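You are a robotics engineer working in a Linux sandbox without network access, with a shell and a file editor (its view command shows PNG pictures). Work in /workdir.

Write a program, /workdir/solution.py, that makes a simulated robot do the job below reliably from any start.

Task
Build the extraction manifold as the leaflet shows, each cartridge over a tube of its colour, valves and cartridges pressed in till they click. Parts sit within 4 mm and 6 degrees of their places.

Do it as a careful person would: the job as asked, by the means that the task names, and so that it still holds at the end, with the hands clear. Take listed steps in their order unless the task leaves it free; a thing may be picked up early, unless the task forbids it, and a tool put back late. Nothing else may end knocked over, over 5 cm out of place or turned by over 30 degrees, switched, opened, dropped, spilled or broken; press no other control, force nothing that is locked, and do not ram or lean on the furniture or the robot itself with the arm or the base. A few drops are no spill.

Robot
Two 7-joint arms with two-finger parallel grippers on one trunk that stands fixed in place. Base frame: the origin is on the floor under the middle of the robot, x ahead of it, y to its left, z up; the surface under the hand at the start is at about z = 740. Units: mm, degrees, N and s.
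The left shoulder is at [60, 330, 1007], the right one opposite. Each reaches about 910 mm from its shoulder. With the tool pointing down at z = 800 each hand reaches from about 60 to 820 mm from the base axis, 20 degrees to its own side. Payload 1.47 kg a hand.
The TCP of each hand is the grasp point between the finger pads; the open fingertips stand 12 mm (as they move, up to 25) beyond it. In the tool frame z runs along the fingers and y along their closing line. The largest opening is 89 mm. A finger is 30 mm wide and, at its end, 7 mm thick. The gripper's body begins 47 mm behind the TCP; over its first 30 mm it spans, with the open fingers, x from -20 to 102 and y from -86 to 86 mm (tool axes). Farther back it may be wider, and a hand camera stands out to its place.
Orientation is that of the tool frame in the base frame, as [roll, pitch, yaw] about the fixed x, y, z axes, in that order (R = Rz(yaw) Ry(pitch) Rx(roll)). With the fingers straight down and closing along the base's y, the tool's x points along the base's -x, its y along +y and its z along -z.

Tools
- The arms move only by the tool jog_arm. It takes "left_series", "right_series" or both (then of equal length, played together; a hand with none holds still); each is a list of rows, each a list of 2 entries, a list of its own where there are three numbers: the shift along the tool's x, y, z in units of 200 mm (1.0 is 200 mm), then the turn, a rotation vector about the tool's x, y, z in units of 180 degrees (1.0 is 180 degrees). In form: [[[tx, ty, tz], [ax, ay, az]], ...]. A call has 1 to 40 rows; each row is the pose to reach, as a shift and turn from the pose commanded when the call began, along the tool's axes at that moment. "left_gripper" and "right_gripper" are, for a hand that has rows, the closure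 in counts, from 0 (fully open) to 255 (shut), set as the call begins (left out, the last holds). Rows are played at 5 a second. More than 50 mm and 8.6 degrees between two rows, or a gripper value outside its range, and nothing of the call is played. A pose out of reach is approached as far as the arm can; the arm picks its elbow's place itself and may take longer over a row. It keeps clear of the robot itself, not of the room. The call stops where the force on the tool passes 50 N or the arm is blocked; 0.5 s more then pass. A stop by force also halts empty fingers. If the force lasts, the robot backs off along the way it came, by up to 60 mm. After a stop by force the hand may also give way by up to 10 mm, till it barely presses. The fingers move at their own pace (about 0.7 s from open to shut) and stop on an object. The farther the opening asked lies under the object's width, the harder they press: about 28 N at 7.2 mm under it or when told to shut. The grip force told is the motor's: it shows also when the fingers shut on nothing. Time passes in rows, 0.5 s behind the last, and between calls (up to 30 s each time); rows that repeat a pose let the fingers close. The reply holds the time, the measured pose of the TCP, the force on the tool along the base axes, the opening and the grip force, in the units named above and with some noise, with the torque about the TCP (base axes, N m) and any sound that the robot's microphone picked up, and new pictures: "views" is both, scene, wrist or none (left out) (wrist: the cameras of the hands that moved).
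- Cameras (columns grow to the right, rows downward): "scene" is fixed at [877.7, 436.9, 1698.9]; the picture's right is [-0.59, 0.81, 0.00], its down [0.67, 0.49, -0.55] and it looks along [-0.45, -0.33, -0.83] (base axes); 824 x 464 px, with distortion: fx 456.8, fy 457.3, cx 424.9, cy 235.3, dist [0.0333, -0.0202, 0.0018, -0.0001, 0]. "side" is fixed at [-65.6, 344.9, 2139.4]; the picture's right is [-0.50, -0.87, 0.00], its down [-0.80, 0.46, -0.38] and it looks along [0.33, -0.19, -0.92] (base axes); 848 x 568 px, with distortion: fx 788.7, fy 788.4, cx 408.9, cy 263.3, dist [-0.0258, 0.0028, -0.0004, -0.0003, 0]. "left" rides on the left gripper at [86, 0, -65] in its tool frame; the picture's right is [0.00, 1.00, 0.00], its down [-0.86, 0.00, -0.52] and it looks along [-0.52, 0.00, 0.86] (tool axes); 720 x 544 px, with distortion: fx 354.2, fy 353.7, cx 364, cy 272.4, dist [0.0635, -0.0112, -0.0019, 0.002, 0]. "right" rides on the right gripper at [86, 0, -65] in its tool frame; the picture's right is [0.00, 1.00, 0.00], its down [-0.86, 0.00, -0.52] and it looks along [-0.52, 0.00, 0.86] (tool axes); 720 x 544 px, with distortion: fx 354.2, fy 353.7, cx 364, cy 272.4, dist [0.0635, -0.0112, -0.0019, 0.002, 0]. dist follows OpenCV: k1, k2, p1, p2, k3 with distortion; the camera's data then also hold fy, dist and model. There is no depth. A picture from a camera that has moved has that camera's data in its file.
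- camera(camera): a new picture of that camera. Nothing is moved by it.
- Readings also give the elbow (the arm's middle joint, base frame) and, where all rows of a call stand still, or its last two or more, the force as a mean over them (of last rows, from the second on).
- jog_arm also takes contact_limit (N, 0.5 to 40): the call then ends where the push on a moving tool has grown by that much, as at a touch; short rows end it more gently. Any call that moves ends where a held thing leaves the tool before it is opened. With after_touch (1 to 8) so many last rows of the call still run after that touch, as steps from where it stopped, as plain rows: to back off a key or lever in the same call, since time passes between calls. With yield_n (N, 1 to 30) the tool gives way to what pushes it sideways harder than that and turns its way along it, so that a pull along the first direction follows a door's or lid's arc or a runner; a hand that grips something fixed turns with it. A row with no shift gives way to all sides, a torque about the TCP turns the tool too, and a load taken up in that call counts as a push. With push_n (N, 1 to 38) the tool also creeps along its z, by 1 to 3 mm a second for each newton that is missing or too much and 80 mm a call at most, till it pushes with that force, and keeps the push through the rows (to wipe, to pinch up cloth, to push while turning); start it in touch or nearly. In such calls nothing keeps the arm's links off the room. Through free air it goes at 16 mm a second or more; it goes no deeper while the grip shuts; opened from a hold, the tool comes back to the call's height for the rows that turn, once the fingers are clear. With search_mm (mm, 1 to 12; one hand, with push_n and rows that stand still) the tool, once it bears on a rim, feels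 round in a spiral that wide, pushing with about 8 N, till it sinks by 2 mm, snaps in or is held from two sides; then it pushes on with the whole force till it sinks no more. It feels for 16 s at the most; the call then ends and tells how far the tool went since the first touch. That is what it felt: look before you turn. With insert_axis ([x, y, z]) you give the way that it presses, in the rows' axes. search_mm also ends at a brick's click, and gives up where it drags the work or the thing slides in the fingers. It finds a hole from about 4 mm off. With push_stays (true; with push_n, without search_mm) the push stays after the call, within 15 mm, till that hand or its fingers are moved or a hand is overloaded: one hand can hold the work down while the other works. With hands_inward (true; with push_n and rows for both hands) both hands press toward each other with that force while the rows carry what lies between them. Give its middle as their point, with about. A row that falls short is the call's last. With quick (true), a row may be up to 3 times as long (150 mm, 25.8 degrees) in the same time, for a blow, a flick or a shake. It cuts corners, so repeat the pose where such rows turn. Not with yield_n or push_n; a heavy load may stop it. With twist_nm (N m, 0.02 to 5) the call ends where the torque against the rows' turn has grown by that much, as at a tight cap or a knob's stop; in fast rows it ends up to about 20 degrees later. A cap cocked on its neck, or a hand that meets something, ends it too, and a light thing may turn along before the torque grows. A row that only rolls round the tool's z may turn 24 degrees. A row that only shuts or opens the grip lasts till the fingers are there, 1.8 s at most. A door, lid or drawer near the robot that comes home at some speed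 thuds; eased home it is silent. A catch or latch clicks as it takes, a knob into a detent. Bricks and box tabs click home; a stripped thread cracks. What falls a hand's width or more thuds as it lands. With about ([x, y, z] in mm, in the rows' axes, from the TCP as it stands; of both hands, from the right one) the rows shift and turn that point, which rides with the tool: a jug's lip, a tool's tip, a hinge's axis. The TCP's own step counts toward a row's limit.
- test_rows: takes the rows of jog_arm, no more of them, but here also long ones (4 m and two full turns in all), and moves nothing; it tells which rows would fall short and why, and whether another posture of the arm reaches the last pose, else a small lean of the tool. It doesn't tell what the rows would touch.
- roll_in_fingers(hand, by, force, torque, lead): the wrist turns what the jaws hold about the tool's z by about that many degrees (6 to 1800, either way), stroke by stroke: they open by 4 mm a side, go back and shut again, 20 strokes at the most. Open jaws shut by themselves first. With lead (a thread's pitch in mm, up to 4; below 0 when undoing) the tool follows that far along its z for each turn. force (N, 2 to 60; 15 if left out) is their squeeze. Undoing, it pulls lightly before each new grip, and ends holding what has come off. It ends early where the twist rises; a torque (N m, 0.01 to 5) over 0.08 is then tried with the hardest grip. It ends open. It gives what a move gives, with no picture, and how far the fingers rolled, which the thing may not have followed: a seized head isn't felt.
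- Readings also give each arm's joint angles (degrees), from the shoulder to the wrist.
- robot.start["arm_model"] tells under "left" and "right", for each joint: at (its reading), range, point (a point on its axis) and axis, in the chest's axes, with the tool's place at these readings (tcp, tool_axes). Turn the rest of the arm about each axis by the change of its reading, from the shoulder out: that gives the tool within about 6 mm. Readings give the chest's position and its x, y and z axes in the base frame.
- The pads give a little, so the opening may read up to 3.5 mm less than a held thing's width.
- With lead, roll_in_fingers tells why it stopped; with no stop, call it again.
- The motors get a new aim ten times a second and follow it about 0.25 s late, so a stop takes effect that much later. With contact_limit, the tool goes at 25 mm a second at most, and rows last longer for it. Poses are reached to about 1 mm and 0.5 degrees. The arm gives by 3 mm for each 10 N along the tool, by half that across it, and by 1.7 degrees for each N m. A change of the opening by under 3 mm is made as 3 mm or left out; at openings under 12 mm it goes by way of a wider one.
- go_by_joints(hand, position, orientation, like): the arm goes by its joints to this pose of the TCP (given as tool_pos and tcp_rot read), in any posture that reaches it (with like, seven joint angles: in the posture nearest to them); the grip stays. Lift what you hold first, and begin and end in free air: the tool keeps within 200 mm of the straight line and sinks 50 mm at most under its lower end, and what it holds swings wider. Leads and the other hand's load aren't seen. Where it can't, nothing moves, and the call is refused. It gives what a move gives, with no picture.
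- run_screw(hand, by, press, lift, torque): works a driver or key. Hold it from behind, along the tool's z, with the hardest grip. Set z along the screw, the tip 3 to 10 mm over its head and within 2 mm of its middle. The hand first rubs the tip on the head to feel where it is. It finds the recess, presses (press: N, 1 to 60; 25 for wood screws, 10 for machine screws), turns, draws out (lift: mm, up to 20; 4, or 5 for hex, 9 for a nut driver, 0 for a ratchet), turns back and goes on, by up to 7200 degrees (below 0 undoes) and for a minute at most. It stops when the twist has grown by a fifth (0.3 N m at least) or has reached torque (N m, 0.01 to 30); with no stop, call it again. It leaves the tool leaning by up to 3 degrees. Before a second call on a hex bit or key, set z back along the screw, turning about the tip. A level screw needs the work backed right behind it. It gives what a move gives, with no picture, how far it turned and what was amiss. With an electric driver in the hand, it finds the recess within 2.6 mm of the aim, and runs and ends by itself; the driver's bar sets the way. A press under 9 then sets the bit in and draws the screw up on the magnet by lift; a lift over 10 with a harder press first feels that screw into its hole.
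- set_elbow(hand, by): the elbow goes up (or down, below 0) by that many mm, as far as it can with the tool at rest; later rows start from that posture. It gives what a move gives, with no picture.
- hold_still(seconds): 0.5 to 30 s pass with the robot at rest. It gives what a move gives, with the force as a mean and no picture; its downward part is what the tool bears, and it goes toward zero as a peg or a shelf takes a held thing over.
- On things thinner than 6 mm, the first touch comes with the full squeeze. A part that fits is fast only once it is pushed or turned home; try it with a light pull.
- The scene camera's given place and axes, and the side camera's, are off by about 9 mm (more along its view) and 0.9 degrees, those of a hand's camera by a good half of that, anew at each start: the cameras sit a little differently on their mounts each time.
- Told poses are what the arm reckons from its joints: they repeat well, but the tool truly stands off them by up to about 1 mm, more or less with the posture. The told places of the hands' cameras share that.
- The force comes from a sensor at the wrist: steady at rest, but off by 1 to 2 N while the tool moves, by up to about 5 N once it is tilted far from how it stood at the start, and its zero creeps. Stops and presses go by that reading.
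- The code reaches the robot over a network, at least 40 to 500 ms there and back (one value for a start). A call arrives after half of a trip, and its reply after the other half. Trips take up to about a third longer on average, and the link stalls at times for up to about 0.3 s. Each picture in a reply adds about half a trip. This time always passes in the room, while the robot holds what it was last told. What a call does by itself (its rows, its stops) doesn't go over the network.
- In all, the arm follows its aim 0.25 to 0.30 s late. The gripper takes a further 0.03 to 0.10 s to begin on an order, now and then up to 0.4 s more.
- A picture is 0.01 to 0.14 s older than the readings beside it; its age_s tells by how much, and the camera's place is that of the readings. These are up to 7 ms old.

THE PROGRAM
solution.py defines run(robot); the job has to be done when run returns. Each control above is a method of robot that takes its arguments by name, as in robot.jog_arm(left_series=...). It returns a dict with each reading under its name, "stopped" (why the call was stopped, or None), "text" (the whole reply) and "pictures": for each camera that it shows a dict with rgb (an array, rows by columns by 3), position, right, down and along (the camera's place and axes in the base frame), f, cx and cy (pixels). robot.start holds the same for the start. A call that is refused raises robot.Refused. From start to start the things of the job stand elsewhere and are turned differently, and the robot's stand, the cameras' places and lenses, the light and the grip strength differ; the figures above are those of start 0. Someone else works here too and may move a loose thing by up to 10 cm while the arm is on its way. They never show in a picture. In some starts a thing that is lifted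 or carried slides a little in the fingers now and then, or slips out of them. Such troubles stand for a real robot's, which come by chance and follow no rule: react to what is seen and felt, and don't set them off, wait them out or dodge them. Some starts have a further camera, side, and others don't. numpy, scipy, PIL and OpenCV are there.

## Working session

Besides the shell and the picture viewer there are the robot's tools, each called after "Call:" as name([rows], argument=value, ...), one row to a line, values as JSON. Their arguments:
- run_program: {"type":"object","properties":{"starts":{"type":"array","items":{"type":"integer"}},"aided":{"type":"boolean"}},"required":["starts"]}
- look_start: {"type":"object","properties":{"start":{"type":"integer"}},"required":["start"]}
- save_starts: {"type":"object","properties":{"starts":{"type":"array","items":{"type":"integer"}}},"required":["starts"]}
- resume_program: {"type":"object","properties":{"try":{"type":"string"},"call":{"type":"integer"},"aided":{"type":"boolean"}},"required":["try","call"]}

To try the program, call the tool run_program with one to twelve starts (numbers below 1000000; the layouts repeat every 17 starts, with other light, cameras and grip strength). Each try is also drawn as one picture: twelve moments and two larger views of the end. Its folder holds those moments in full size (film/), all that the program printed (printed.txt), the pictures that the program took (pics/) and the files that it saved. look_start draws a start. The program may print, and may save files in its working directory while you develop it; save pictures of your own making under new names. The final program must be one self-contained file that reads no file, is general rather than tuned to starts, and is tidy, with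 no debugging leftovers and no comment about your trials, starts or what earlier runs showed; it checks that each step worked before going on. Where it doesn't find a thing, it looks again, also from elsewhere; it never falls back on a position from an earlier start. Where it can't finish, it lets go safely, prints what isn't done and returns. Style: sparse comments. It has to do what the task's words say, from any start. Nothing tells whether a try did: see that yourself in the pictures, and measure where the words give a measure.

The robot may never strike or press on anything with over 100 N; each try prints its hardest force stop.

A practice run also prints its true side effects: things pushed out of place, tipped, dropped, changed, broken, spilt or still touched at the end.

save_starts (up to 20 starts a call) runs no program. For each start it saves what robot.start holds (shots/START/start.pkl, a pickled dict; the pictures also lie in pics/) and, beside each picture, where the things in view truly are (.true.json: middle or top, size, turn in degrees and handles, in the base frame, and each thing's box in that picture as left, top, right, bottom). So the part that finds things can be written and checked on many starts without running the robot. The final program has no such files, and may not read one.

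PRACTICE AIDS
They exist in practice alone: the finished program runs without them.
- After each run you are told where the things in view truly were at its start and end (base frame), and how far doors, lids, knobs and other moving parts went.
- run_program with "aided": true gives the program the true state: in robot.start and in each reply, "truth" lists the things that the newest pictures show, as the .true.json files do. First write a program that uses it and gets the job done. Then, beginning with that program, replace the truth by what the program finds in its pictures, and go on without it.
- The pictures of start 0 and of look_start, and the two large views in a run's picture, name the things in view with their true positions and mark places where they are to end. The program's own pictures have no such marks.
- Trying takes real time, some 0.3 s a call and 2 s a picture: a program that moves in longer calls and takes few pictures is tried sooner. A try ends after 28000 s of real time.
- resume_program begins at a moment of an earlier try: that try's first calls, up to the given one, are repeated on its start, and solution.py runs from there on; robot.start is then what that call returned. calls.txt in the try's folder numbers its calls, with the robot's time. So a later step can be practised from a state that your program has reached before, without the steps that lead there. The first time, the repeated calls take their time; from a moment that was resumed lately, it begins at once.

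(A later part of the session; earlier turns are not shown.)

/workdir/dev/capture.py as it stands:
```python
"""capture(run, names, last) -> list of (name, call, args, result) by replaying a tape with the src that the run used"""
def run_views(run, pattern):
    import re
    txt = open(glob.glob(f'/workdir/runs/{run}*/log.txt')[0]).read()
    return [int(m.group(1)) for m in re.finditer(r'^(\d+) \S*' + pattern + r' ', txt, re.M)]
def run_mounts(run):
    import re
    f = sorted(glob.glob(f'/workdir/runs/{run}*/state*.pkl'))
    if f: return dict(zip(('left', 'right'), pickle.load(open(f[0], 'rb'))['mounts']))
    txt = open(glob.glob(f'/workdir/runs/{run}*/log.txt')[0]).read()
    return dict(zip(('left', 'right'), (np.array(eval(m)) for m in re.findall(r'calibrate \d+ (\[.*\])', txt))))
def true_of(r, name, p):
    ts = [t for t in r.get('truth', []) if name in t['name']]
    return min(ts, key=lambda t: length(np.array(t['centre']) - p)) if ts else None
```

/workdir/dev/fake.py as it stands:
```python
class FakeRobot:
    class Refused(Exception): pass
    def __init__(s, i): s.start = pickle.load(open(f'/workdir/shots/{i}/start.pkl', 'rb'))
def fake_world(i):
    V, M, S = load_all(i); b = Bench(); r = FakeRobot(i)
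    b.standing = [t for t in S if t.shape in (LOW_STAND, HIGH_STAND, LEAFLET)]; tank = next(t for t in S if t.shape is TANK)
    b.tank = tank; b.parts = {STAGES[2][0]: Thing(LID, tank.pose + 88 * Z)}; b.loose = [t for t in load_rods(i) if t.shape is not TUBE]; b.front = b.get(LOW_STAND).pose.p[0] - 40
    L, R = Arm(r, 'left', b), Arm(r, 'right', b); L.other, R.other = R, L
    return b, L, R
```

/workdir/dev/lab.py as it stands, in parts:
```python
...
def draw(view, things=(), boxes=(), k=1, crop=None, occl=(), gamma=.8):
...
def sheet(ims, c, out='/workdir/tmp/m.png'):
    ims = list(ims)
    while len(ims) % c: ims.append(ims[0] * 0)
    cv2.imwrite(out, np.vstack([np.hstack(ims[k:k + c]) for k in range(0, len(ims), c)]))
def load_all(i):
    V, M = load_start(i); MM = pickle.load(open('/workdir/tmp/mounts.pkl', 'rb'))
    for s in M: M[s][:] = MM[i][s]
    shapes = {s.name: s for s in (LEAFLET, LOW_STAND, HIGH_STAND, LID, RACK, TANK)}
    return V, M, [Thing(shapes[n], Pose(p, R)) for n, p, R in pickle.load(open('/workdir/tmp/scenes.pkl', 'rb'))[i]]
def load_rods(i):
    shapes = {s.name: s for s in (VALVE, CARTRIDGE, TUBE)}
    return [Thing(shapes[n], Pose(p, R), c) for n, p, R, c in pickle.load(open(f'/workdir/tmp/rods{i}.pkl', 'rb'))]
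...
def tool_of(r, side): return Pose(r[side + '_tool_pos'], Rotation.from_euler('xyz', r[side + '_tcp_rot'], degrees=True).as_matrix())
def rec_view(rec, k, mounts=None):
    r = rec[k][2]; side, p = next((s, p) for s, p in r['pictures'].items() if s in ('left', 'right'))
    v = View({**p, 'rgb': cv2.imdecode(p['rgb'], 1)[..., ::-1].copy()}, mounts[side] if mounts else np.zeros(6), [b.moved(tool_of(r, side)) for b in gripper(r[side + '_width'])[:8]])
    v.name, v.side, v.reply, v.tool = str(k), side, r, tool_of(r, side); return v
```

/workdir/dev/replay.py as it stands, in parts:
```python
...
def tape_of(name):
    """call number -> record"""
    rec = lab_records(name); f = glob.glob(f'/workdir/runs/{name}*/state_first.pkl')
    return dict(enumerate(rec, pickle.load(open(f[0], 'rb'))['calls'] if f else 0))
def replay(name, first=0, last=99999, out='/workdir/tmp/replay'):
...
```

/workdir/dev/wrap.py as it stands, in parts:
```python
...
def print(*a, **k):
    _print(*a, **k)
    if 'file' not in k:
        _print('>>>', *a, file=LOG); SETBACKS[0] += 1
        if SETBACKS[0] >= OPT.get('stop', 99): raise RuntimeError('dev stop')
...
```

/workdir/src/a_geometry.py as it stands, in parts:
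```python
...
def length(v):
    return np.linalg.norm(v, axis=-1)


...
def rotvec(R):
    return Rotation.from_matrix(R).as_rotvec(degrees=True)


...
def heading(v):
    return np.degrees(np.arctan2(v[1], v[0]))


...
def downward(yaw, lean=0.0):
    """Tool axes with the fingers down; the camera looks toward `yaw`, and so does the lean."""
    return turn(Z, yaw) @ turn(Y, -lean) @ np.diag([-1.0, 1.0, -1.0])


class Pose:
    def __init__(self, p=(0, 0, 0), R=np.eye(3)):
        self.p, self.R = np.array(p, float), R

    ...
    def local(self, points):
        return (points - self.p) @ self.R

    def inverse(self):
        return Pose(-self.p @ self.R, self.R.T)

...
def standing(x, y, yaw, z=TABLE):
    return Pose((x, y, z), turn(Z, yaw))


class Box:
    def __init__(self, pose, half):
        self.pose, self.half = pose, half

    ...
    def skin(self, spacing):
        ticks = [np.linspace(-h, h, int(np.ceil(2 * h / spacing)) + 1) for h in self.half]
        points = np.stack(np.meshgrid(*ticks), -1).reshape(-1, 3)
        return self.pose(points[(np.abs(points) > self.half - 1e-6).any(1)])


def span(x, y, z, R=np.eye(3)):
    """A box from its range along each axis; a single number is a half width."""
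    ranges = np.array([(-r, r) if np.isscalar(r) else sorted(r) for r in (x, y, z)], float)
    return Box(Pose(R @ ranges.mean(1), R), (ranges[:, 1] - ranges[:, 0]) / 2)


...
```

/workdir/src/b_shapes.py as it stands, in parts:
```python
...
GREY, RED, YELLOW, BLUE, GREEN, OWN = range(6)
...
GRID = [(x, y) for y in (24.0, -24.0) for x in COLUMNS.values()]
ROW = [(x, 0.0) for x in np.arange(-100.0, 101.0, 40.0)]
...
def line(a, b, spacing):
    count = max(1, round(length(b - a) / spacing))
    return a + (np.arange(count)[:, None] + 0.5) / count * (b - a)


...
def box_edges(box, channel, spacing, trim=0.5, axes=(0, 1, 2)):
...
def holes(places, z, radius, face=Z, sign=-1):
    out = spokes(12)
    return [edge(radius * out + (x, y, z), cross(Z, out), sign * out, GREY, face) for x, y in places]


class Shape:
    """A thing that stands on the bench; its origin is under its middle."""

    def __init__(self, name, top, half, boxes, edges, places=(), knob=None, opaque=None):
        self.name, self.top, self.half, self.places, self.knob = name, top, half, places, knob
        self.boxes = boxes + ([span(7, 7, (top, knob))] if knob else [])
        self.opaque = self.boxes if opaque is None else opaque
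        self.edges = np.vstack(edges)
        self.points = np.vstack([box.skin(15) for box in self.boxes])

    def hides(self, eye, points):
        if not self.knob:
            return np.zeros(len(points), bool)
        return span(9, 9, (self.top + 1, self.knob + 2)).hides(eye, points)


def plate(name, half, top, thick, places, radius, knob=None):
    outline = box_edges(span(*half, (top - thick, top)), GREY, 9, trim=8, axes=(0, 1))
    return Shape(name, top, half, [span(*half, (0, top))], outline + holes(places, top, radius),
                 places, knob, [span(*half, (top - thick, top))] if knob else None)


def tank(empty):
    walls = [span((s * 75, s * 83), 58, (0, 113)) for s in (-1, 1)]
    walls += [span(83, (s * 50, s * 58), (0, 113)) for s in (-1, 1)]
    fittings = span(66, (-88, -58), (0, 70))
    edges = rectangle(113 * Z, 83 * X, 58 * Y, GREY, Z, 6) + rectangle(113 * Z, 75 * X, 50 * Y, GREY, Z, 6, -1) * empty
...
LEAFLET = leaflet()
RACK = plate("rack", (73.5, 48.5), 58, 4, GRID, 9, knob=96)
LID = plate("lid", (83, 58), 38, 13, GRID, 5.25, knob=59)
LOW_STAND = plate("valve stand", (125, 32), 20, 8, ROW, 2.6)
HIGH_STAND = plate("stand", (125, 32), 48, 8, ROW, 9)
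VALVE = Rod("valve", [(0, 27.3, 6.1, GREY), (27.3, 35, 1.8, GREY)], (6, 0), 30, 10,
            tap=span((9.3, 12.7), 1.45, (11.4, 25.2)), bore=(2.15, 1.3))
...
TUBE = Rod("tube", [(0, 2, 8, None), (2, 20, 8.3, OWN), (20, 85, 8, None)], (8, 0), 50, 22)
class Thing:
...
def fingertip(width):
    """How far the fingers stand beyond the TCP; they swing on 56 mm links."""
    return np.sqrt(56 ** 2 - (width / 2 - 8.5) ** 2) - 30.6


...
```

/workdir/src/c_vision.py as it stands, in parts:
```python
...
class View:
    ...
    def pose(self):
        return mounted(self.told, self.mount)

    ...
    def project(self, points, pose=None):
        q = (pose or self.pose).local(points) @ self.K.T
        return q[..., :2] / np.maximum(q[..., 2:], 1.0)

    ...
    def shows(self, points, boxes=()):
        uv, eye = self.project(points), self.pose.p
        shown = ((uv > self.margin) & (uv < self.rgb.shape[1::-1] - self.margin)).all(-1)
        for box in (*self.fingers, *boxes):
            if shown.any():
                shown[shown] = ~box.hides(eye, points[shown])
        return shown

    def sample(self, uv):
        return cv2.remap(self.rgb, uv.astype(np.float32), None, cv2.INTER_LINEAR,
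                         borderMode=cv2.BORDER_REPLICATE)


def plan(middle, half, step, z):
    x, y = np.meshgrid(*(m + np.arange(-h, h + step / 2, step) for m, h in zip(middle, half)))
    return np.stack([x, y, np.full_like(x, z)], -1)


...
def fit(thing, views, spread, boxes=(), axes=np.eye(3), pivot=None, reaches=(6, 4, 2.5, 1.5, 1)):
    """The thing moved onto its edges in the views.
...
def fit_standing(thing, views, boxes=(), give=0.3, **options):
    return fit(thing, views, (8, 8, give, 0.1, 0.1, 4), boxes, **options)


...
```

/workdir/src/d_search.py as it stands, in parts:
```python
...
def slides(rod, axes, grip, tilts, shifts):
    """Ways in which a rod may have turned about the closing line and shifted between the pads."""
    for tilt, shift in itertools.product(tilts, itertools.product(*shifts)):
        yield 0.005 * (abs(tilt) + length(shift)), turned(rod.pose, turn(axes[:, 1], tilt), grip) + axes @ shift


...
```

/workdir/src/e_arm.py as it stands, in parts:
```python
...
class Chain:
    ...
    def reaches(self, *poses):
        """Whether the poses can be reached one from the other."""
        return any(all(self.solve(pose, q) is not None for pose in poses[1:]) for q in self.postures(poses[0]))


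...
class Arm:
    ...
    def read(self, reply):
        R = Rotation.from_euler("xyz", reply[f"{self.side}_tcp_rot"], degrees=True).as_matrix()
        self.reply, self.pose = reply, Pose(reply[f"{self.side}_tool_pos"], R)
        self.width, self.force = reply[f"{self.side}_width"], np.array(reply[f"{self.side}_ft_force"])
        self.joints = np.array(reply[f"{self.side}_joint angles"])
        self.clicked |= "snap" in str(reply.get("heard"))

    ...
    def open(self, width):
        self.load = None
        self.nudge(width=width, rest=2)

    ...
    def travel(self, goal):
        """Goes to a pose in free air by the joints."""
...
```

View /workdir/runs/029_start4/film.png

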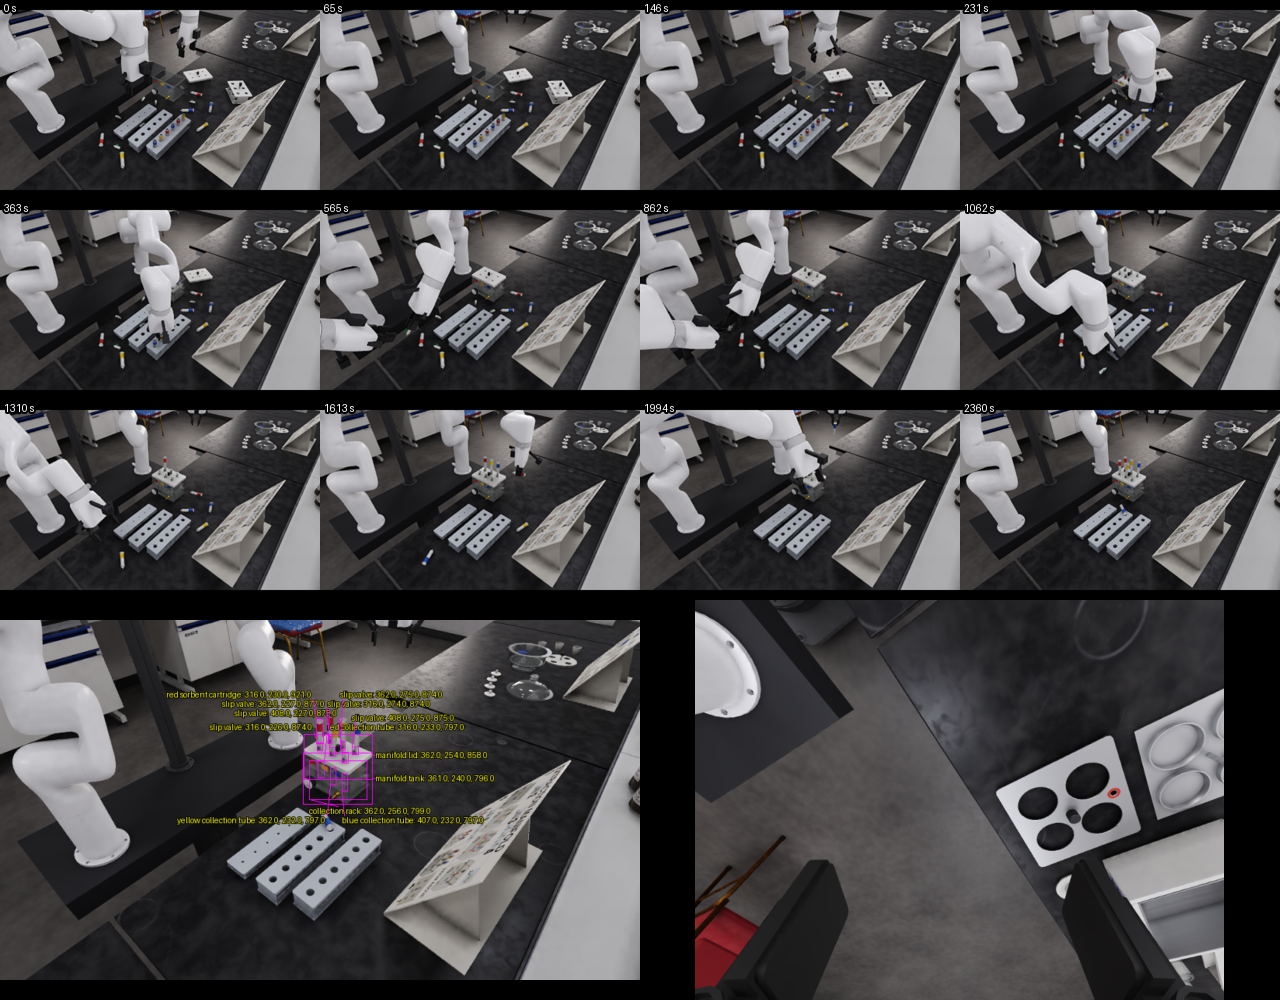

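```bash
cd /workdir && cat > tmp/a3.py <<'E'
exec(open('/workdir/dev/replay.py').read())
ims=[]
for run in ('029_start2','029_start3','029_start4'):
    T=tape_of(run); M=run_mounts(run); ks=run_views(run,'put_tube>aim>look')
    for k in ks[:2]:
        v=rec_view(T,k,M); ims.append(draw(v,k=2,crop=(v.tool(45*Z),480)))
sheet(ims,3)
exec(open('/workdir/dev/fake.py').read())
for i in range(17):
    b,L,R=fake_world(i); tubes=[t for t in load_rods(i) if t.shape is TUBE]; out=[]
    for t in sorted(tubes,key=lambda t:-t.pose.p[1]):
        s=''
        for arm in (L,R):
            for lean_ in (0,15,28,40,None):
                if lean_ is None: break
                Rm=downward(heading(arm.chain.shoulder-t.pose.p),-lean_); p=Pose(t.pose.p-22*Z-fingertip(16)*Rm[:,2],Rm)
                if arm.chain.reaches(p,p+146*Z): break
            s+=f'{arm.side[0]}{lean_}'
        out.append(s)
    print(i,tubes[0].pose.p[0].round(),[int(t.pose.p[1]) for t in sorted(tubes,key=lambda t:-t.pose.p[1])][::5],out,'tank',b.tank.pose.p[:2].round(),round(b.tank.pose.yaw))
E
python3 tmp/a3.py
```

```text
0 555.0 [9, -189] ['l0r0', 'l0r0', 'l0r0', 'l0r0', 'l15r0', 'l15r0'] tank [534. 270.] -168
1 587.0 [-22, -221] ['l0r0', 'l0r0', 'l0r0', 'l15r0', 'l15r0', 'l15r0'] tank [455. 159.] 176
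2 536.0 [68, -131] ['l0r0', 'l0r0', 'l0r0', 'l0r0', 'l0r0', 'l0r0'] tank [524. 249.] 93
3 588.0 [-14, -213] ['l0r0', 'l0r0', 'l0r0', 'l15r0', 'l15r0', 'l15r0'] tank [386. 277.] 16
4 586.0 [86, -113] ['l0r0', 'l0r0', 'l0r0', 'l0r0', 'l0r0', 'l0r0'] tank [360. 255.] 0
5 693.0 [105, -92] ['l0r15', 'l0r15', 'l15r15', 'l15r15', 'l15r15', 'l28r15'] tank [502. 296.] -104
6 677.0 [26, -171] ['l0r15', 'l15r0', 'l15r0', 'l15r0', 'l28r0', 'l28r0'] tank [458. 214.] 89
7 639.0 [15, -183] ['l0r0', 'l0r0', 'l15r0', 'l15r0', 'l15r0', 'l28r0'] tank [552. 164.] 159
8 649.0 [-32, -232] ['l15r0', 'l15r0', 'l15r0', 'l15r0', 'l28r0', 'l28r0'] tank [492. 187.] 59
9 555.0 [58, -140] ['l0r0', 'l0r0', 'l0r0', 'l0r0', 'l0r0', 'l0r0'] tank [374. 242.] -169
10 605.0 [60, -140] ['l0r0', 'l0r0', 'l0r0', 'l0r0', 'l15r0', 'l15r0'] tank [567. 229.] -49
11 586.0 [159, -39] ['l0r15', 'l0r15', 'l0r0', 'l0r0', 'l0r0', 'l0r0'] tank [564. 290.] -90
12 654.0 [-90, -289] ['l15r0', 'l15r0', 'l28r0', 'l28r0', 'l40r0', 'l40r0'] tank [565. 108.] 10
13 555.0 [-40, -240] ['l0r0', 'l0r0', 'l0r0', 'l15r0', 'l15r0', 'l15r0'] tank [546. 152.] -177
14 655.0 [9, -190] ['l0r0', 'l15r0', 'l15r0', 'l15r0', 'l28r0', 'l28r0'] tank [550. 216.] 2
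15 606.0 [59, -140] ['l0r0', 'l0r0', 'l0r0', 'l0r0', 'l15r0', 'l15r0'] tank [540. 212.] -102
16 605.0 [-39, -239] ['l0r0', 'l0r0', 'l15r0', 'l15r0', 'l15r0', 'l28r0'] tank [452. 147.] -148
```

View /workdir/tmp/m.png

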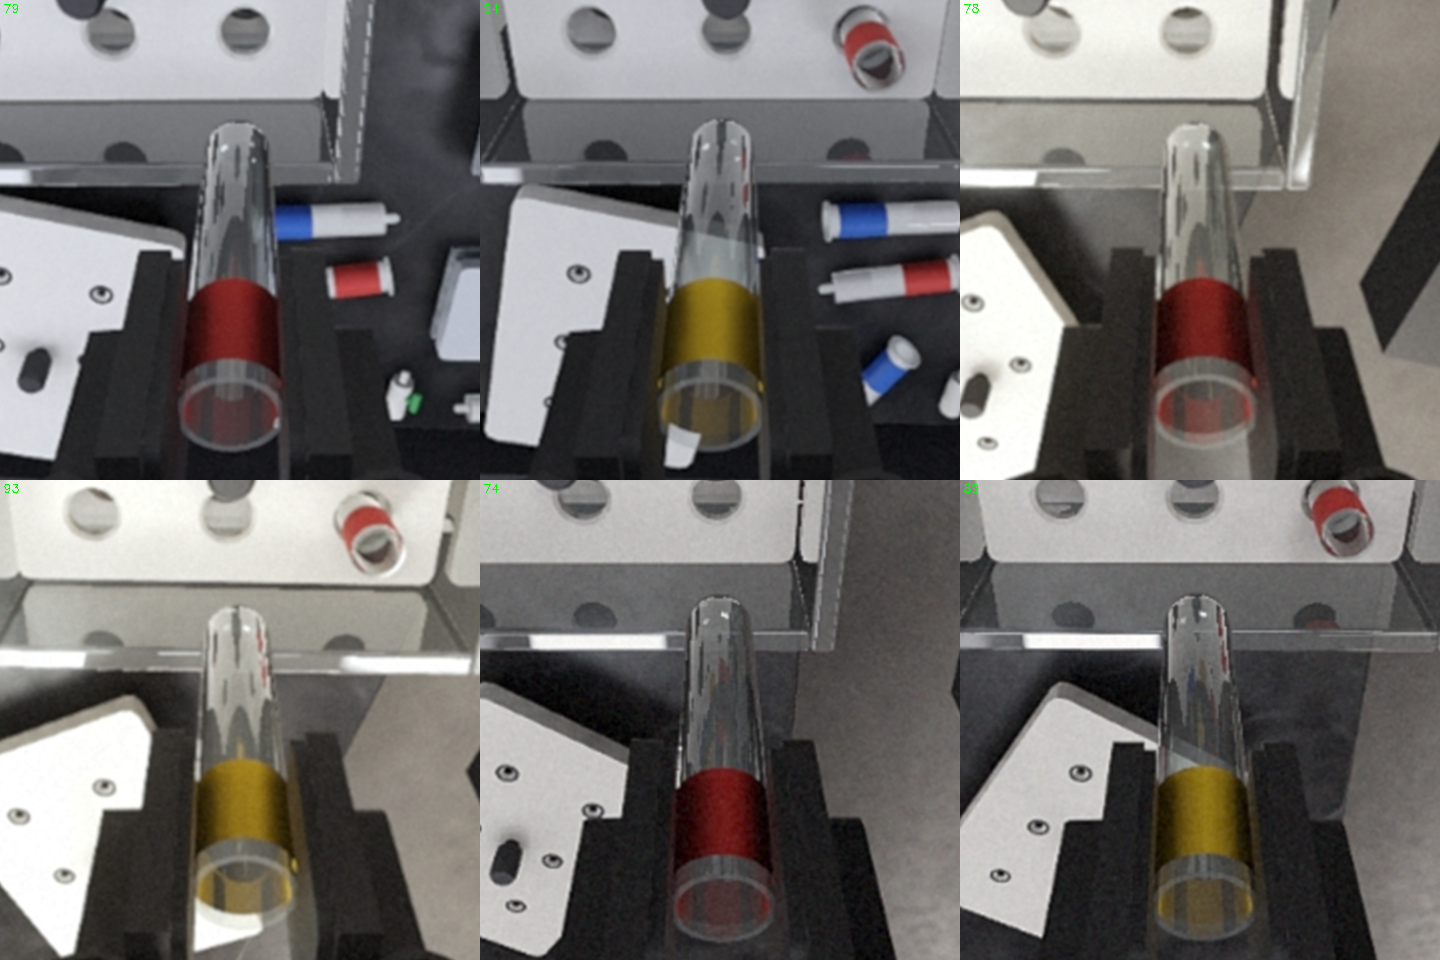

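```bash
cd /workdir && cat > tmp/a4.py <<'E'
exec(open('/workdir/dev/replay.py').read())
out={LID:[],RACK:[]}
for i in range(17):
    V,M,S=load_all(i)
    for t in S:
        if t.shape in out:
            for v in V.values():
                c=t.pose(20*Z)
                if v.shows(t.pose(span(80,55,(0,40)).skin(200))).all(): 
                    d=v.pose.p-c; out[t.shape].append((d[2]/length(d)+length(d)/1500,v,c))
ims=[]
for s in out:
    for _,v,c in sorted(out[s],key=lambda o:o[0])[:3]: ims.append(draw(v,k=3,crop=(c,480),gamma=.6))
sheet(ims,3)
E
python3 tmp/a4.py; grep -h -A7 "put_plate>aim>look" runs/029_start4/log.txt runs/029_start3/log.txt runs/029_start5/log.txt | cut -c1-150
```

```text
58 put_plate>aim>look l [ 360.9  315.7 1107.7] F [-0.1  0.2 -1.5] w 13.6 PIC 
  # find_again tank [361.1 240.4 796.3] yaw 0.3 TRUE err [0.1 0.4 0.3] yaw 0.0 tilt 0 sup 0.98/126 moved [ 0.2  0.4 -0.4]
59 put_plate>travel l [361.  256.2 971.4] F [-0.4 -0.1 -1.8] w 13.6  
60 put_plate>lower>jog l [360.8 255.4 947.7] F [-0.2  0.  -1.4] w 13.6  
61 put_plate>lower>feel>jog l [360.7 256.2 839.9] F [-0.2  0.  -1. ] w 13.6  touch
62 put_plate>let_go>open l [360.  255.5 839.8] F [-0.2  0.   0. ] w 43.5  
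63 put_plate>let_go>rise>jog l [359.4 255.9 908.4] F [-0.1 -0.1  0.1] w 43.5  
  # put ====================rack [361.1 255.5 798.8] yaw 0.3 TRUE err [ 0.1  0.5 -0.2] yaw -180.0 tilt 0 sup 0.00/0.0
--
174 put_plate>aim>look l [ 360.8  315.  1087.7] F [ 0.2 -0.1 -1.5] w 14.1 PIC 
  # find_again tank [360.7 240.3 796.6] yaw 0.2 TRUE err [-0.3  0.3  0.6] yaw 0.0 tilt 0 sup 1.00/56 moved [-0.   0.1 -0.2]
175 put_plate>travel l [361.3 255.1 953.7] F [ 0.2 -0.1 -1.9] w 14.1  
176 put_plate>lower>jog l [360.2 255.9 926.7] F [ 0.  -0.1 -1.6] w 14.1  
177 put_plate>lower>feel>jog l [361.4 255.5 898.1] F [-0.8  0.1  2.1] w 14.1  touch
178 put_plate>let_go>open l [361.1 255.6 898. ] F [-0.2 -0.3  0.8] w 44.5  
179 put_plate>let_go>rise>jog l [360.3 255.8 934.9] F [ 0.1 -0.4  0.3] w 44.5  
  # put ====================lid [360.8 255.2 857.6] yaw 0.2 TRUE err [-0.2  0.2 -0.4] yaw -180.0 tilt 0 sup 0.00/0.0
--
62 put_plate>aim>look l [ 369.5  335.4 1106.8] F [ 0.2 -0.2 -1.4] w 13.5 PIC 
  # find_again tank [390.9 261.8 795.8] yaw 16.6 TRUE err [-0.1 -1.2 -0.2] yaw 16.0 tilt 0 sup 0.82/126 moved [ 0.4 -0.6 -0.2]
63 put_plate>travel l [387.2 275.7 972. ] F [ 0.2  0.4 -1.3] w 13.5  
64 put_plate>lower>jog l [385.7 275.5 945.4] F [ 0.5  0.  -1.2] w 13.5  
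65 put_plate>lower>feel>jog l [387.5 275.6 839.5] F [ 0.   0.7 -1.6] w 13.5  touch
66 put_plate>let_go>open l [387.2 275.2 840. ] F [ 0.5  0.  -0.1] w 43.6  
67 put_plate>let_go>rise>jog l [386.3 275.3 907.7] F [ 0.4 -0.1  0.2] w 43.6  
  # put ====================rack [386.6 276.1 798.3] yaw 16.6 TRUE err [-1.4  0.1 -0.7] yaw 16.0 tilt 0 sup 0.00/0.0
--
60 put_plate>aim>look l [ 442.2  311.  1107.8] F [-0.4  0.1 -1.5] w 13.6 PIC 
  # find_again tank [486.7 299.6 796.4] yaw -103.9 TRUE err [-0.3 -0.4  0.4] yaw -104.0 tilt 0 sup 0.76/105 moved [-0.6 -0.1  0.1]
61 put_plate>travel l [500.8 296.  973.2] F [-0.5  0.1 -1.5] w 13.6  
62 put_plate>lower>jog l [500.4 296.8 946.2] F [-0.5  0.2 -2. ] w 13.6  
63 put_plate>lower>feel>jog l [500.7 296.2 839.2] F [-0.8 -0.5  0.1] w 13.6  touch
64 put_plate>let_go>open l [500.6 296.3 839.2] F [-0.7 -0.2  0.2] w 43.6  
65 put_plate>let_go>rise>jog l [500.2 296.3 907.5] F [-0.4 -0.1  0. ] w 43.6  
  # put ====================rack [501.3 296.  798.9] yaw -103.9 TRUE err [-0.7  1.  -0.1] yaw 76.0 tilt 0 sup 0.00/0.0
```

View /workdir/tmp/m.png

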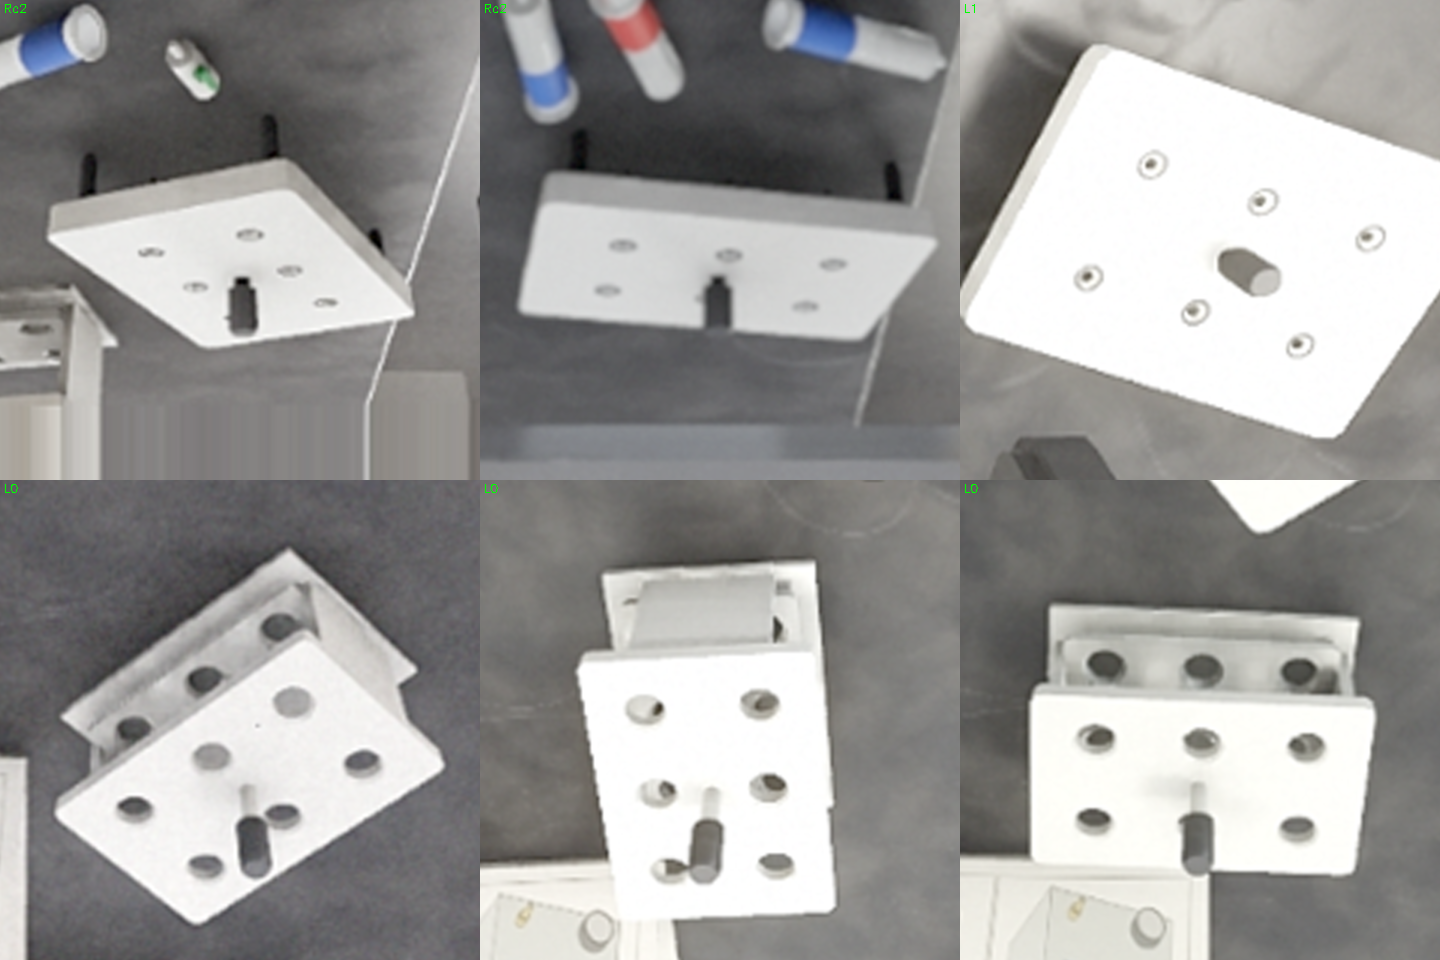

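```bash
cd /workdir
python3 - <<'E'
import re
def sub(path, old, new, count=1):
    s=open(path).read(); assert s.count(old)>=1,(path,old[:60]); assert count!=1 or s.count(old)==1,(path,old[:60],s.count(old)); open(path,'w').write(s.replace(old,new))
B,C,D,E_,F,G=[f'/workdir/src/{n}.py' for n in ('b_shapes','c_vision','d_search','e_arm','f_bench','g_job')]
sub(B,'''    def __init__(self, name, top, half, boxes, edges, places=(), knob=None, opaque=None):
        self.name, self.top, self.half, self.places, self.knob = name, top, half, places, knob
        self.boxes = boxes + ([span(7, 7, (top, knob))] if knob else [])
        self.opaque = self.boxes if opaque is None else opaque
        self.edges = np.vstack(edges)
        self.points = np.vstack([box.skin(15) for box in self.boxes])

    def hides(self, eye, points):
        if not self.knob:
            return np.zeros(len(points), bool)
        return span(9, 9, (self.top + 1, self.knob + 2)).hides(eye, points)


def plate(name, half, top, thick, places, radius, knob=None):
    outline = box_edges(span(*half, (top - thick, top)), GREY, 9, trim=8, axes=(0, 1))
    return Shape(name, top, half, [span(*half, (0, top))], outline + holes(places, top, radius),
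                 places, knob, [span(*half, (top - thick, top))] if knob else None)
''','''    def __init__(self, name, top, half, boxes, edges, places=(), knob=None, opaque=None):
        self.name, self.top, self.half, self.places, self.knob = name, top, half, places, knob
        self.boxes = boxes + ([span(7, 7, (top, knob))] if knob else [])
        self.opaque = opaque or boxes
        self.shades = [span(9, 9, (top + 1, knob + 2)), *opaque] if knob else []
        self.edges = np.vstack(edges)
        self.points = np.vstack([box.skin(15) for box in self.boxes])

    def hides(self, eye, points):
        return np.any([box.hides(eye, points) for box in self.shades] + [np.zeros(len(points))], 0)


def stand(name, top, radius):
    outline = box_edges(span(125, 32, (top - 8, top)), GREY, 9, trim=8, axes=(0, 1))
    return Shape(name, top, (125, 32), [span(125, 32, (0, top))], outline + holes(ROW, top, radius), ROW)


def plate(name, half, levels, radius, knob, inside=()):
    """The rack or the lid: slabs at the `levels`, the last of which has the holes and the knob."""
    top, slabs = levels[-1][1], [span(*half, level) for level in levels]
    outline = [rows for slab in slabs for rows in box_edges(slab, GREY, 5, trim=8, axes=(0, 1))]
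    return Shape(name, top, half, [span(*half, (0, top))], outline + holes(GRID, top, radius), GRID, knob, [slabs[-1], *inside])
''')
sub(B,'''RACK = plate("rack", (73.5, 48.5), 58, 4, GRID, 9, knob=96)
LID = plate("lid", (83, 58), 38, 13, GRID, 5.25, knob=59)
LOW_STAND = plate("valve stand", (125, 32), 20, 8, ROW, 2.6)
HIGH_STAND = plate("stand", (125, 32), 48, 8, ROW, 9)
''','''RACK = plate("rack", (73.5, 48.5), [(0, 4), (54, 58)], 9, 96, [span(66, 38, (4, 54))])
LID = plate("lid", (83, 58), [(25, 38)], 5.25, 59)
LOW_STAND, HIGH_STAND = stand("valve stand", 20, 2.6), stand("stand", 48, 9)
''')
E
cat > tmp/a5.py <<'E'
exec(open('/workdir/dev/replay.py').read())
ims=[]
for run in ('029_start1','029_start2','029_start3','029_start4','029_start5','029_start6'):
    T=tape_of(run); M=run_mounts(run); k=run_views(run,'put_plate>aim>look')[0]
    v=rec_view(T,k,M); t=true_of(v.reply,'rack',v.tool.p)
    rack=Thing(RACK,v.tool@Pose((0,0,58+5+fingertip(14)),downward(90).T))
    rack.pose=Pose(np.array(t['centre'])-48*rack.pose.R[:,2],rack.pose.R)
    r=fit(rack,[v],(1,.5,3,.5,3,2),axes=v.tool.R,pivot=rack.pose(86*Z))
    print(run,(r.pose(48*Z)-t['centre']),rotvec(r.pose.R@rack.pose.R.T)@v.tool.R,t['tilt'],r.support,r.seen)
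    ims.append(draw(v,[r]))
sheet(ims[:4],2)
E
python3 tmp/a5.py
```

```text
029_start1 [ 0.18  0.38 -0.35] [ 0.04 -0.49 -0.04] 0 0.6875547400461968 152
029_start2 [-0.25  0.65 -0.18] [-0.14 -1.5   1.78] 1 0.738335314959549 152
029_start3 [-0.29  0.02  0.4 ] [-0.13 -0.83 -0.04] 0 0.6489179474749133 153
029_start4 [0.11 0.83 0.05] [ 0.17 -1.05 -0.01] 0 0.7799626854063266 161
029_start5 [-0.52  0.71 -0.68] [-0.03 -1.03 -0.19] 0 0.7432828375204876 160
029_start6 [-0.3  -0.66  0.66] [-0.2  -1.01  0.21] 0 0.7314605344719228 155
```

View /workdir/tmp/m.png

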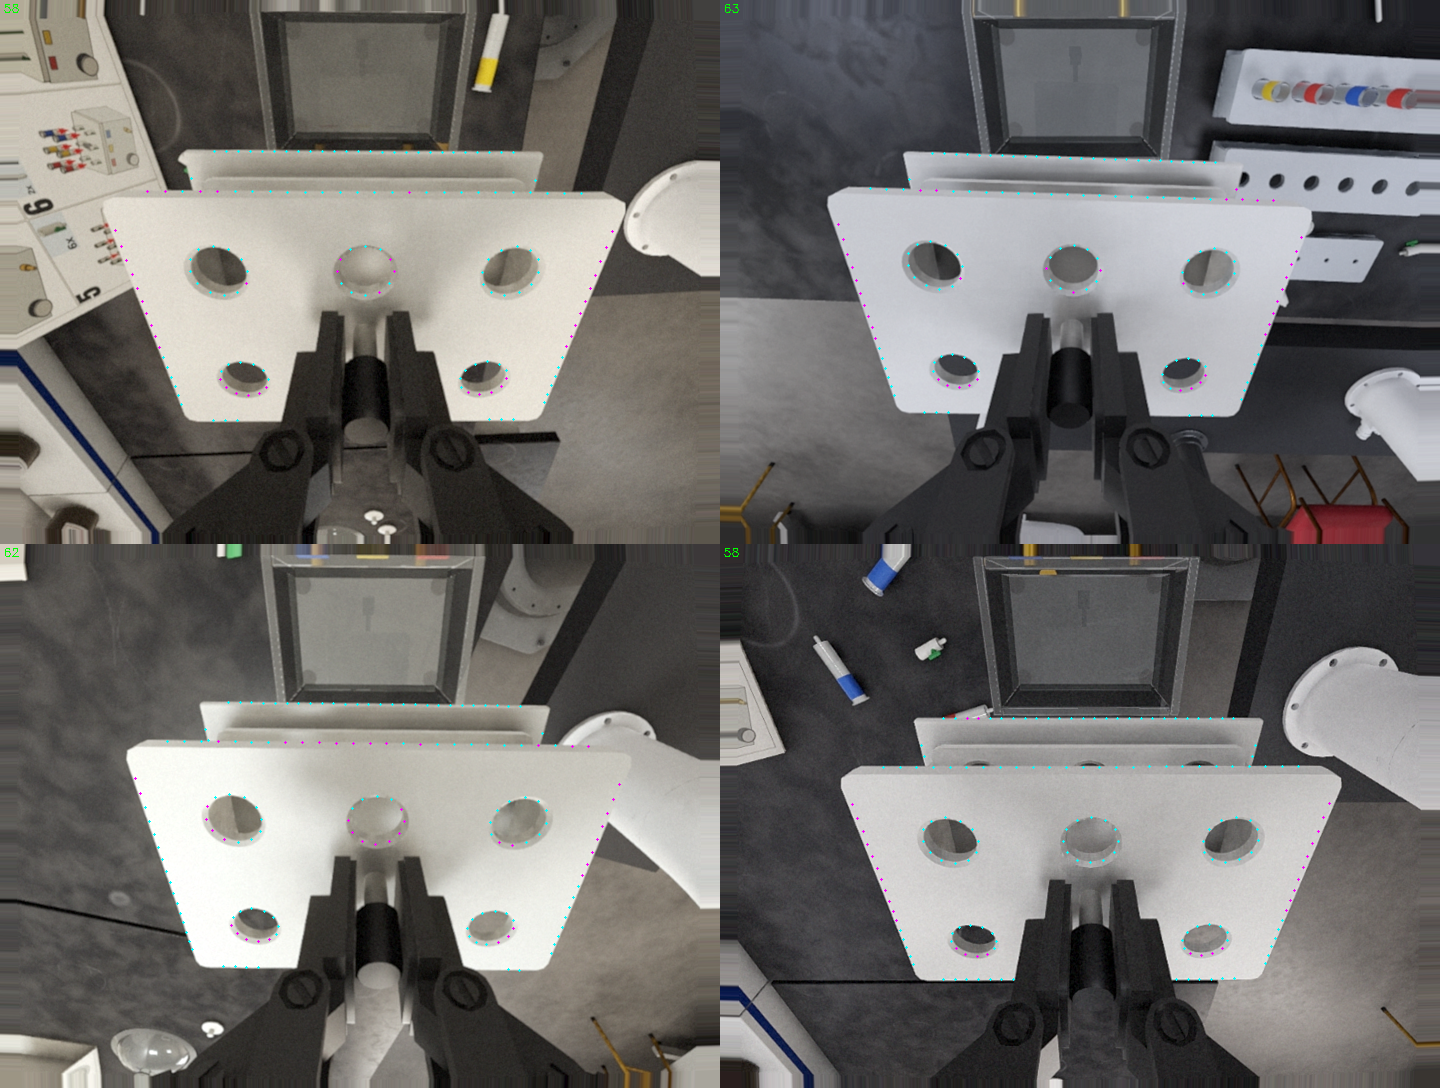

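```bash
cd /workdir && cat > tmp/a6.py <<'E'
exec(open('/workdir/dev/replay.py').read())
data=[]
for run in ('029_start1','029_start3','029_start4','029_start5','029_start6'):
    T=tape_of(run); M=run_mounts(run); k=run_views(run,'put_plate>aim>look')[0]; g=run_views(run,'put_plate>pick>grip')[0]
    ins=run_views(run,'put_plate>inspect>views_of>look')[2:4]; V=[rec_view(T,j,M) for j in ins]
    tool=tool_of(T[g][2],'left'); t=true_of(T[ins[0]][2],'rack',tool.p)
    r=fit_standing(Thing(RACK,standing(*t['centre'][:2],t['yaw'])),V)
    inh=tool.inverse()@r.pose; print(run,'knob in tool',inh(86*Z),rotvec(inh.R@downward(90 if inh.R[1,0]*downward(90).T[1,0]>0 else -90)),r.support)
    v=rec_view(T,k,M); P=Pose((0,0,inh.p[2]),inh.R); data.append((v,v.tool@P,V,r.pose))
def profile(v,pose,a,b,out):
    s=np.arange(-4,4.01,.1); pts=pose(line(np.array(a,float),np.array(b,float),1)[:,None]+s[:,None]*np.array(out,float))
    g=v.sample(v.project(pts)).mean(-1).mean(0); d=ndimage.gaussian_filter1d(g,2,order=1); i=np.abs(d).argmax(); return round(s[i],1), round(d[i])
for v,P,V,R0 in data:
    sg=1 if P.local(v.pose.p)[1]>0 else -1
    print('top sides',[profile(v,P,(s*73.5,sg*35,58),(s*73.5,0,58),(s,0,0))[0] for s in (-1,1)],'far',[profile(v,P,(s*45,-sg*48.5,58),(s*62,-sg*48.5,58),(0,-sg,0))[0] for s in (-1,1)],
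      'near top',profile(v,P,(-50,sg*48.5,58),(50,sg*48.5,58),(0,sg,0)),'near low',[profile(v,P,(s*60,sg*48.5,54),(s*68,sg*48.5,54),(0,sg,0))[0] for s in (-1,1)],
      'base near',profile(v,P,(-60,sg*48.5,0),(60,sg*48.5,0),(0,sg,0))[0],'base sides',[profile(v,P,(s*73.5,sg*47,4),(s*73.5,sg*34,4),(s,0,0))[0] for s in (-1,1)])
v,P,_,_=data[2]; sg=1 if P.local(v.pose.p)[1]>0 else -1
def ortho(v,P,z,mid,half,k=8):
    g=plan(mid,half,1/k,z); im=v.sample(v.project(P(g)))[...,::-1].copy(); m=(np.abs(g[...,0]%5)<1e-6)&(np.abs(g[...,1]%1)<1e-6)|(np.abs(g[...,1]%5)<1e-6)&(np.abs(g[...,0]%1)<1e-6); im[m]=(0,0,255); return im
sheet([ortho(v,P,58,(55,sg*30),(30,30),10),ortho(v,P,4,(55,sg*30),(30,30),10)],2)
E
python3 tmp/a6.py
```

```text
029_start1 knob in tool [-0.12  0.01  2.12] [ 0.    0.25 -0.09] 0.8213325698754609
029_start3 knob in tool [0.16 0.4  1.99] [-0.   -0.41 -0.01] 0.8626869570087367
029_start4 knob in tool [ 0.83 -0.61  2.21] [ 0.24  0.   -0.11] 0.8485714285714285
029_start5 knob in tool [ 0.77 -0.43  2.37] [ 0.21 -0.4  -0.19] 0.8960407092358733
029_start6 knob in tool [ 0.57 -0.17  2.36] [ 0.01 -0.23  0.48] 0.8689821288496511
top sides [np.float64(0.5), np.float64(1.3)] far [np.float64(0.9), np.float64(0.9)] near top (np.float64(2.4), -4) near low [np.float64(-1.1), np.float64(1.1)] base near 0.5 base sides [np.float64(-0.1), np.float64(0.6)]
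top sides [np.float64(1.2), np.float64(1.2)] far [np.float64(2.7), np.float64(2.9)] near top (np.float64(-1.7), -3) near low [np.float64(-3.1), np.float64(-0.9)] base near -1.2 base sides [np.float64(0.5), np.float64(0.6)]
top sides [np.float64(1.2), np.float64(0.3)] far [np.float64(1.2), np.float64(1.5)] near top (np.float64(2.6), -7) near low [np.float64(1.0), np.float64(0.8)] base near -0.2 base sides [np.float64(0.6), np.float64(-0.3)]
top sides [np.float64(1.1), np.float64(0.8)] far [np.float64(1.6), np.float64(1.1)] near top (np.float64(1.8), -5) near low [np.float64(0.4), np.float64(2.6)] base near -0.1 base sides [np.float64(0.4), np.float64(0.7)]
top sides [np.float64(0.7), np.float64(1.1)] far [np.float64(2.9), np.float64(2.8)] near top (np.float64(0.6), -6) near low [np.float64(-0.9), np.float64(-0.6)] base near -1.7 base sides [np.float64(0.3), np.float64(0.2)]
```

View /workdir/tmp/m.png

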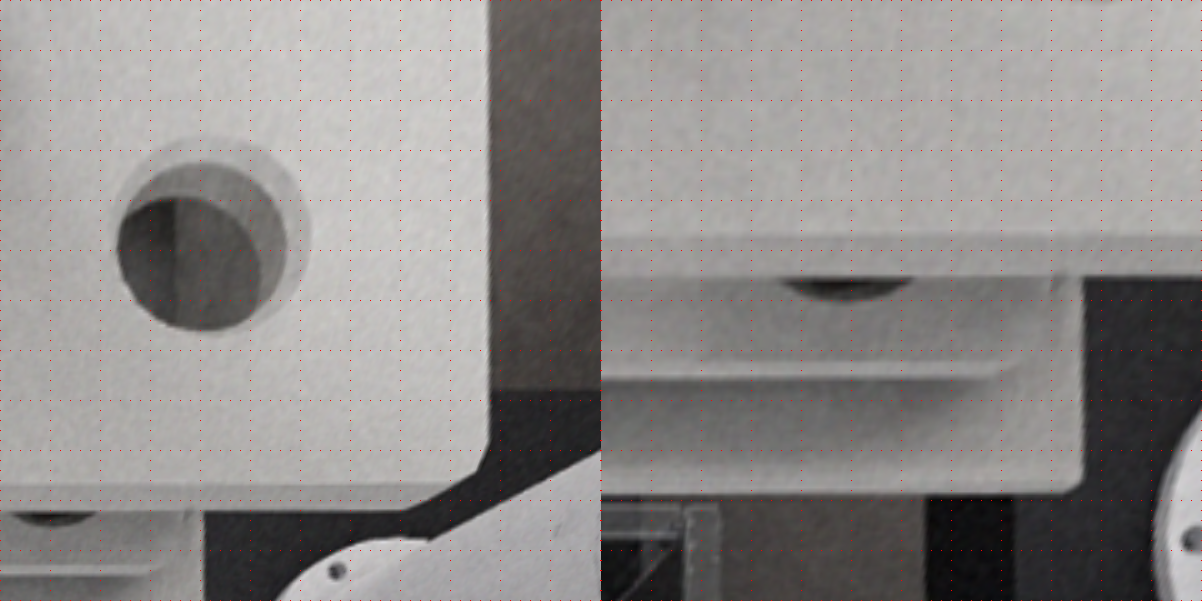

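```bash
cd /workdir && python3 - <<'E'
exec(open('/workdir/dev/replay.py').read())
T=tape_of('029_start4')
for t in T[58][2]['truth']:
    if 'tube' not in t['name'] and 'valve' not in t['name']: print(t)
E
python3 - <<'E'
def sub(path, old, new):
    s=open(path).read(); assert s.count(old)==1,(path,old[:60],s.count(old)); open(path,'w').write(s.replace(old,new))
B='/workdir/src/b_shapes.py'
sub(B,'''def plate(name, half, levels, radius, knob, inside=()):''','''def plate(name, half, levels, bore, knob, inside=()):''')
sub(B,'''outline + holes(GRID, top, radius), GRID''','''outline + holes(GRID, *bore), GRID''')
sub(B,'''[(0, 4), (54, 58)], 9, 96, [span(66, 38, (4, 54))])''','''[(0, 4), (52, 58)], (56, 8.5), 96, [span(66, 38, (4, 52))])''')
sub(B,'''[(25, 38)], 5.25, 59)''','''[(25, 38)], (38, 5.25), 59)''')
E
python3 tmp/a5.py; sed -i 's/^v,P,_,_=data.*//; /^def ortho/,$d' tmp/a6.py; python3 tmp/a6.py | head -5
```

```text
{'name': 'manifold tank', 'centre': [361.0, 240.0, 796.0], 'size': [166.0, 146.0, 113.0], 'yaw': 0.0, 'tilt': 0, 'foot_top_z': [740.0, 853.0]}
{'name': 'collection rack', 'centre': [361.0, 315.0, 1067.0], 'size': [147.0, 97.0, 96.0], 'yaw': -180.0, 'tilt': 0, 'foot_top_z': [1019.0, 1115.0]}
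{'name': 'manifold lid', 'centre': [421.0, 490.0, 770.0], 'size': [166.0, 116.0, 59.0], 'yaw': -123.0, 'tilt': 0, 'foot_top_z': [740.0, 799.0]}
{'name': 'red sorbent cartridge', 'centre': [505.0, 345.0, 749.0], 'size': [20.0, 20.0, 74.0], 'yaw': -164.0, 'tilt': 88, 'foot_top_z': [738.0, 760.0]}
029_start1 [ 0.11 -0.05  0.97] [ 0.04  0.21 -0.03] 0 0.9157882164810153 93
029_start2 [0.19 0.55 1.16] [-0.07 -0.8   1.81] 1 0.916197302190092 92
029_start3 [-0.38 -0.19  1.32] [-0.07 -0.18 -0.02] 0 0.8441566206181997 93
029_start4 [0.12 0.2  1.62] [ 0.18 -0.28 -0.  ] 0 0.9660647079747942 101
029_start5 [-0.19  0.55  0.55] [ 0.03 -0.33 -0.15] 0 0.9342036949147706 100
029_start6 [-0.21 -0.88  1.47] [-0.2  -0.32  0.26] 0 0.9379168220501332 95
029_start1 knob in tool [-0.3  -0.01  1.97] [-0.01  0.29 -0.05] 0.8879676069306325
029_start3 knob in tool [0.02 0.57 1.65] [ 0.01 -0.4   0.01] 0.901029234453687
029_start4 knob in tool [ 0.77 -0.82  1.9 ] [ 0.23 -0.02 -0.06] 0.9416887701310256
029_start5 knob in tool [ 0.78 -0.83  2.02] [ 0.19 -0.4  -0.19] 0.9219176562876971
029_start6 knob in tool [ 0.29 -0.1   2.08] [ 0.01 -0.21  0.5 ] 0.8856488761808499
```

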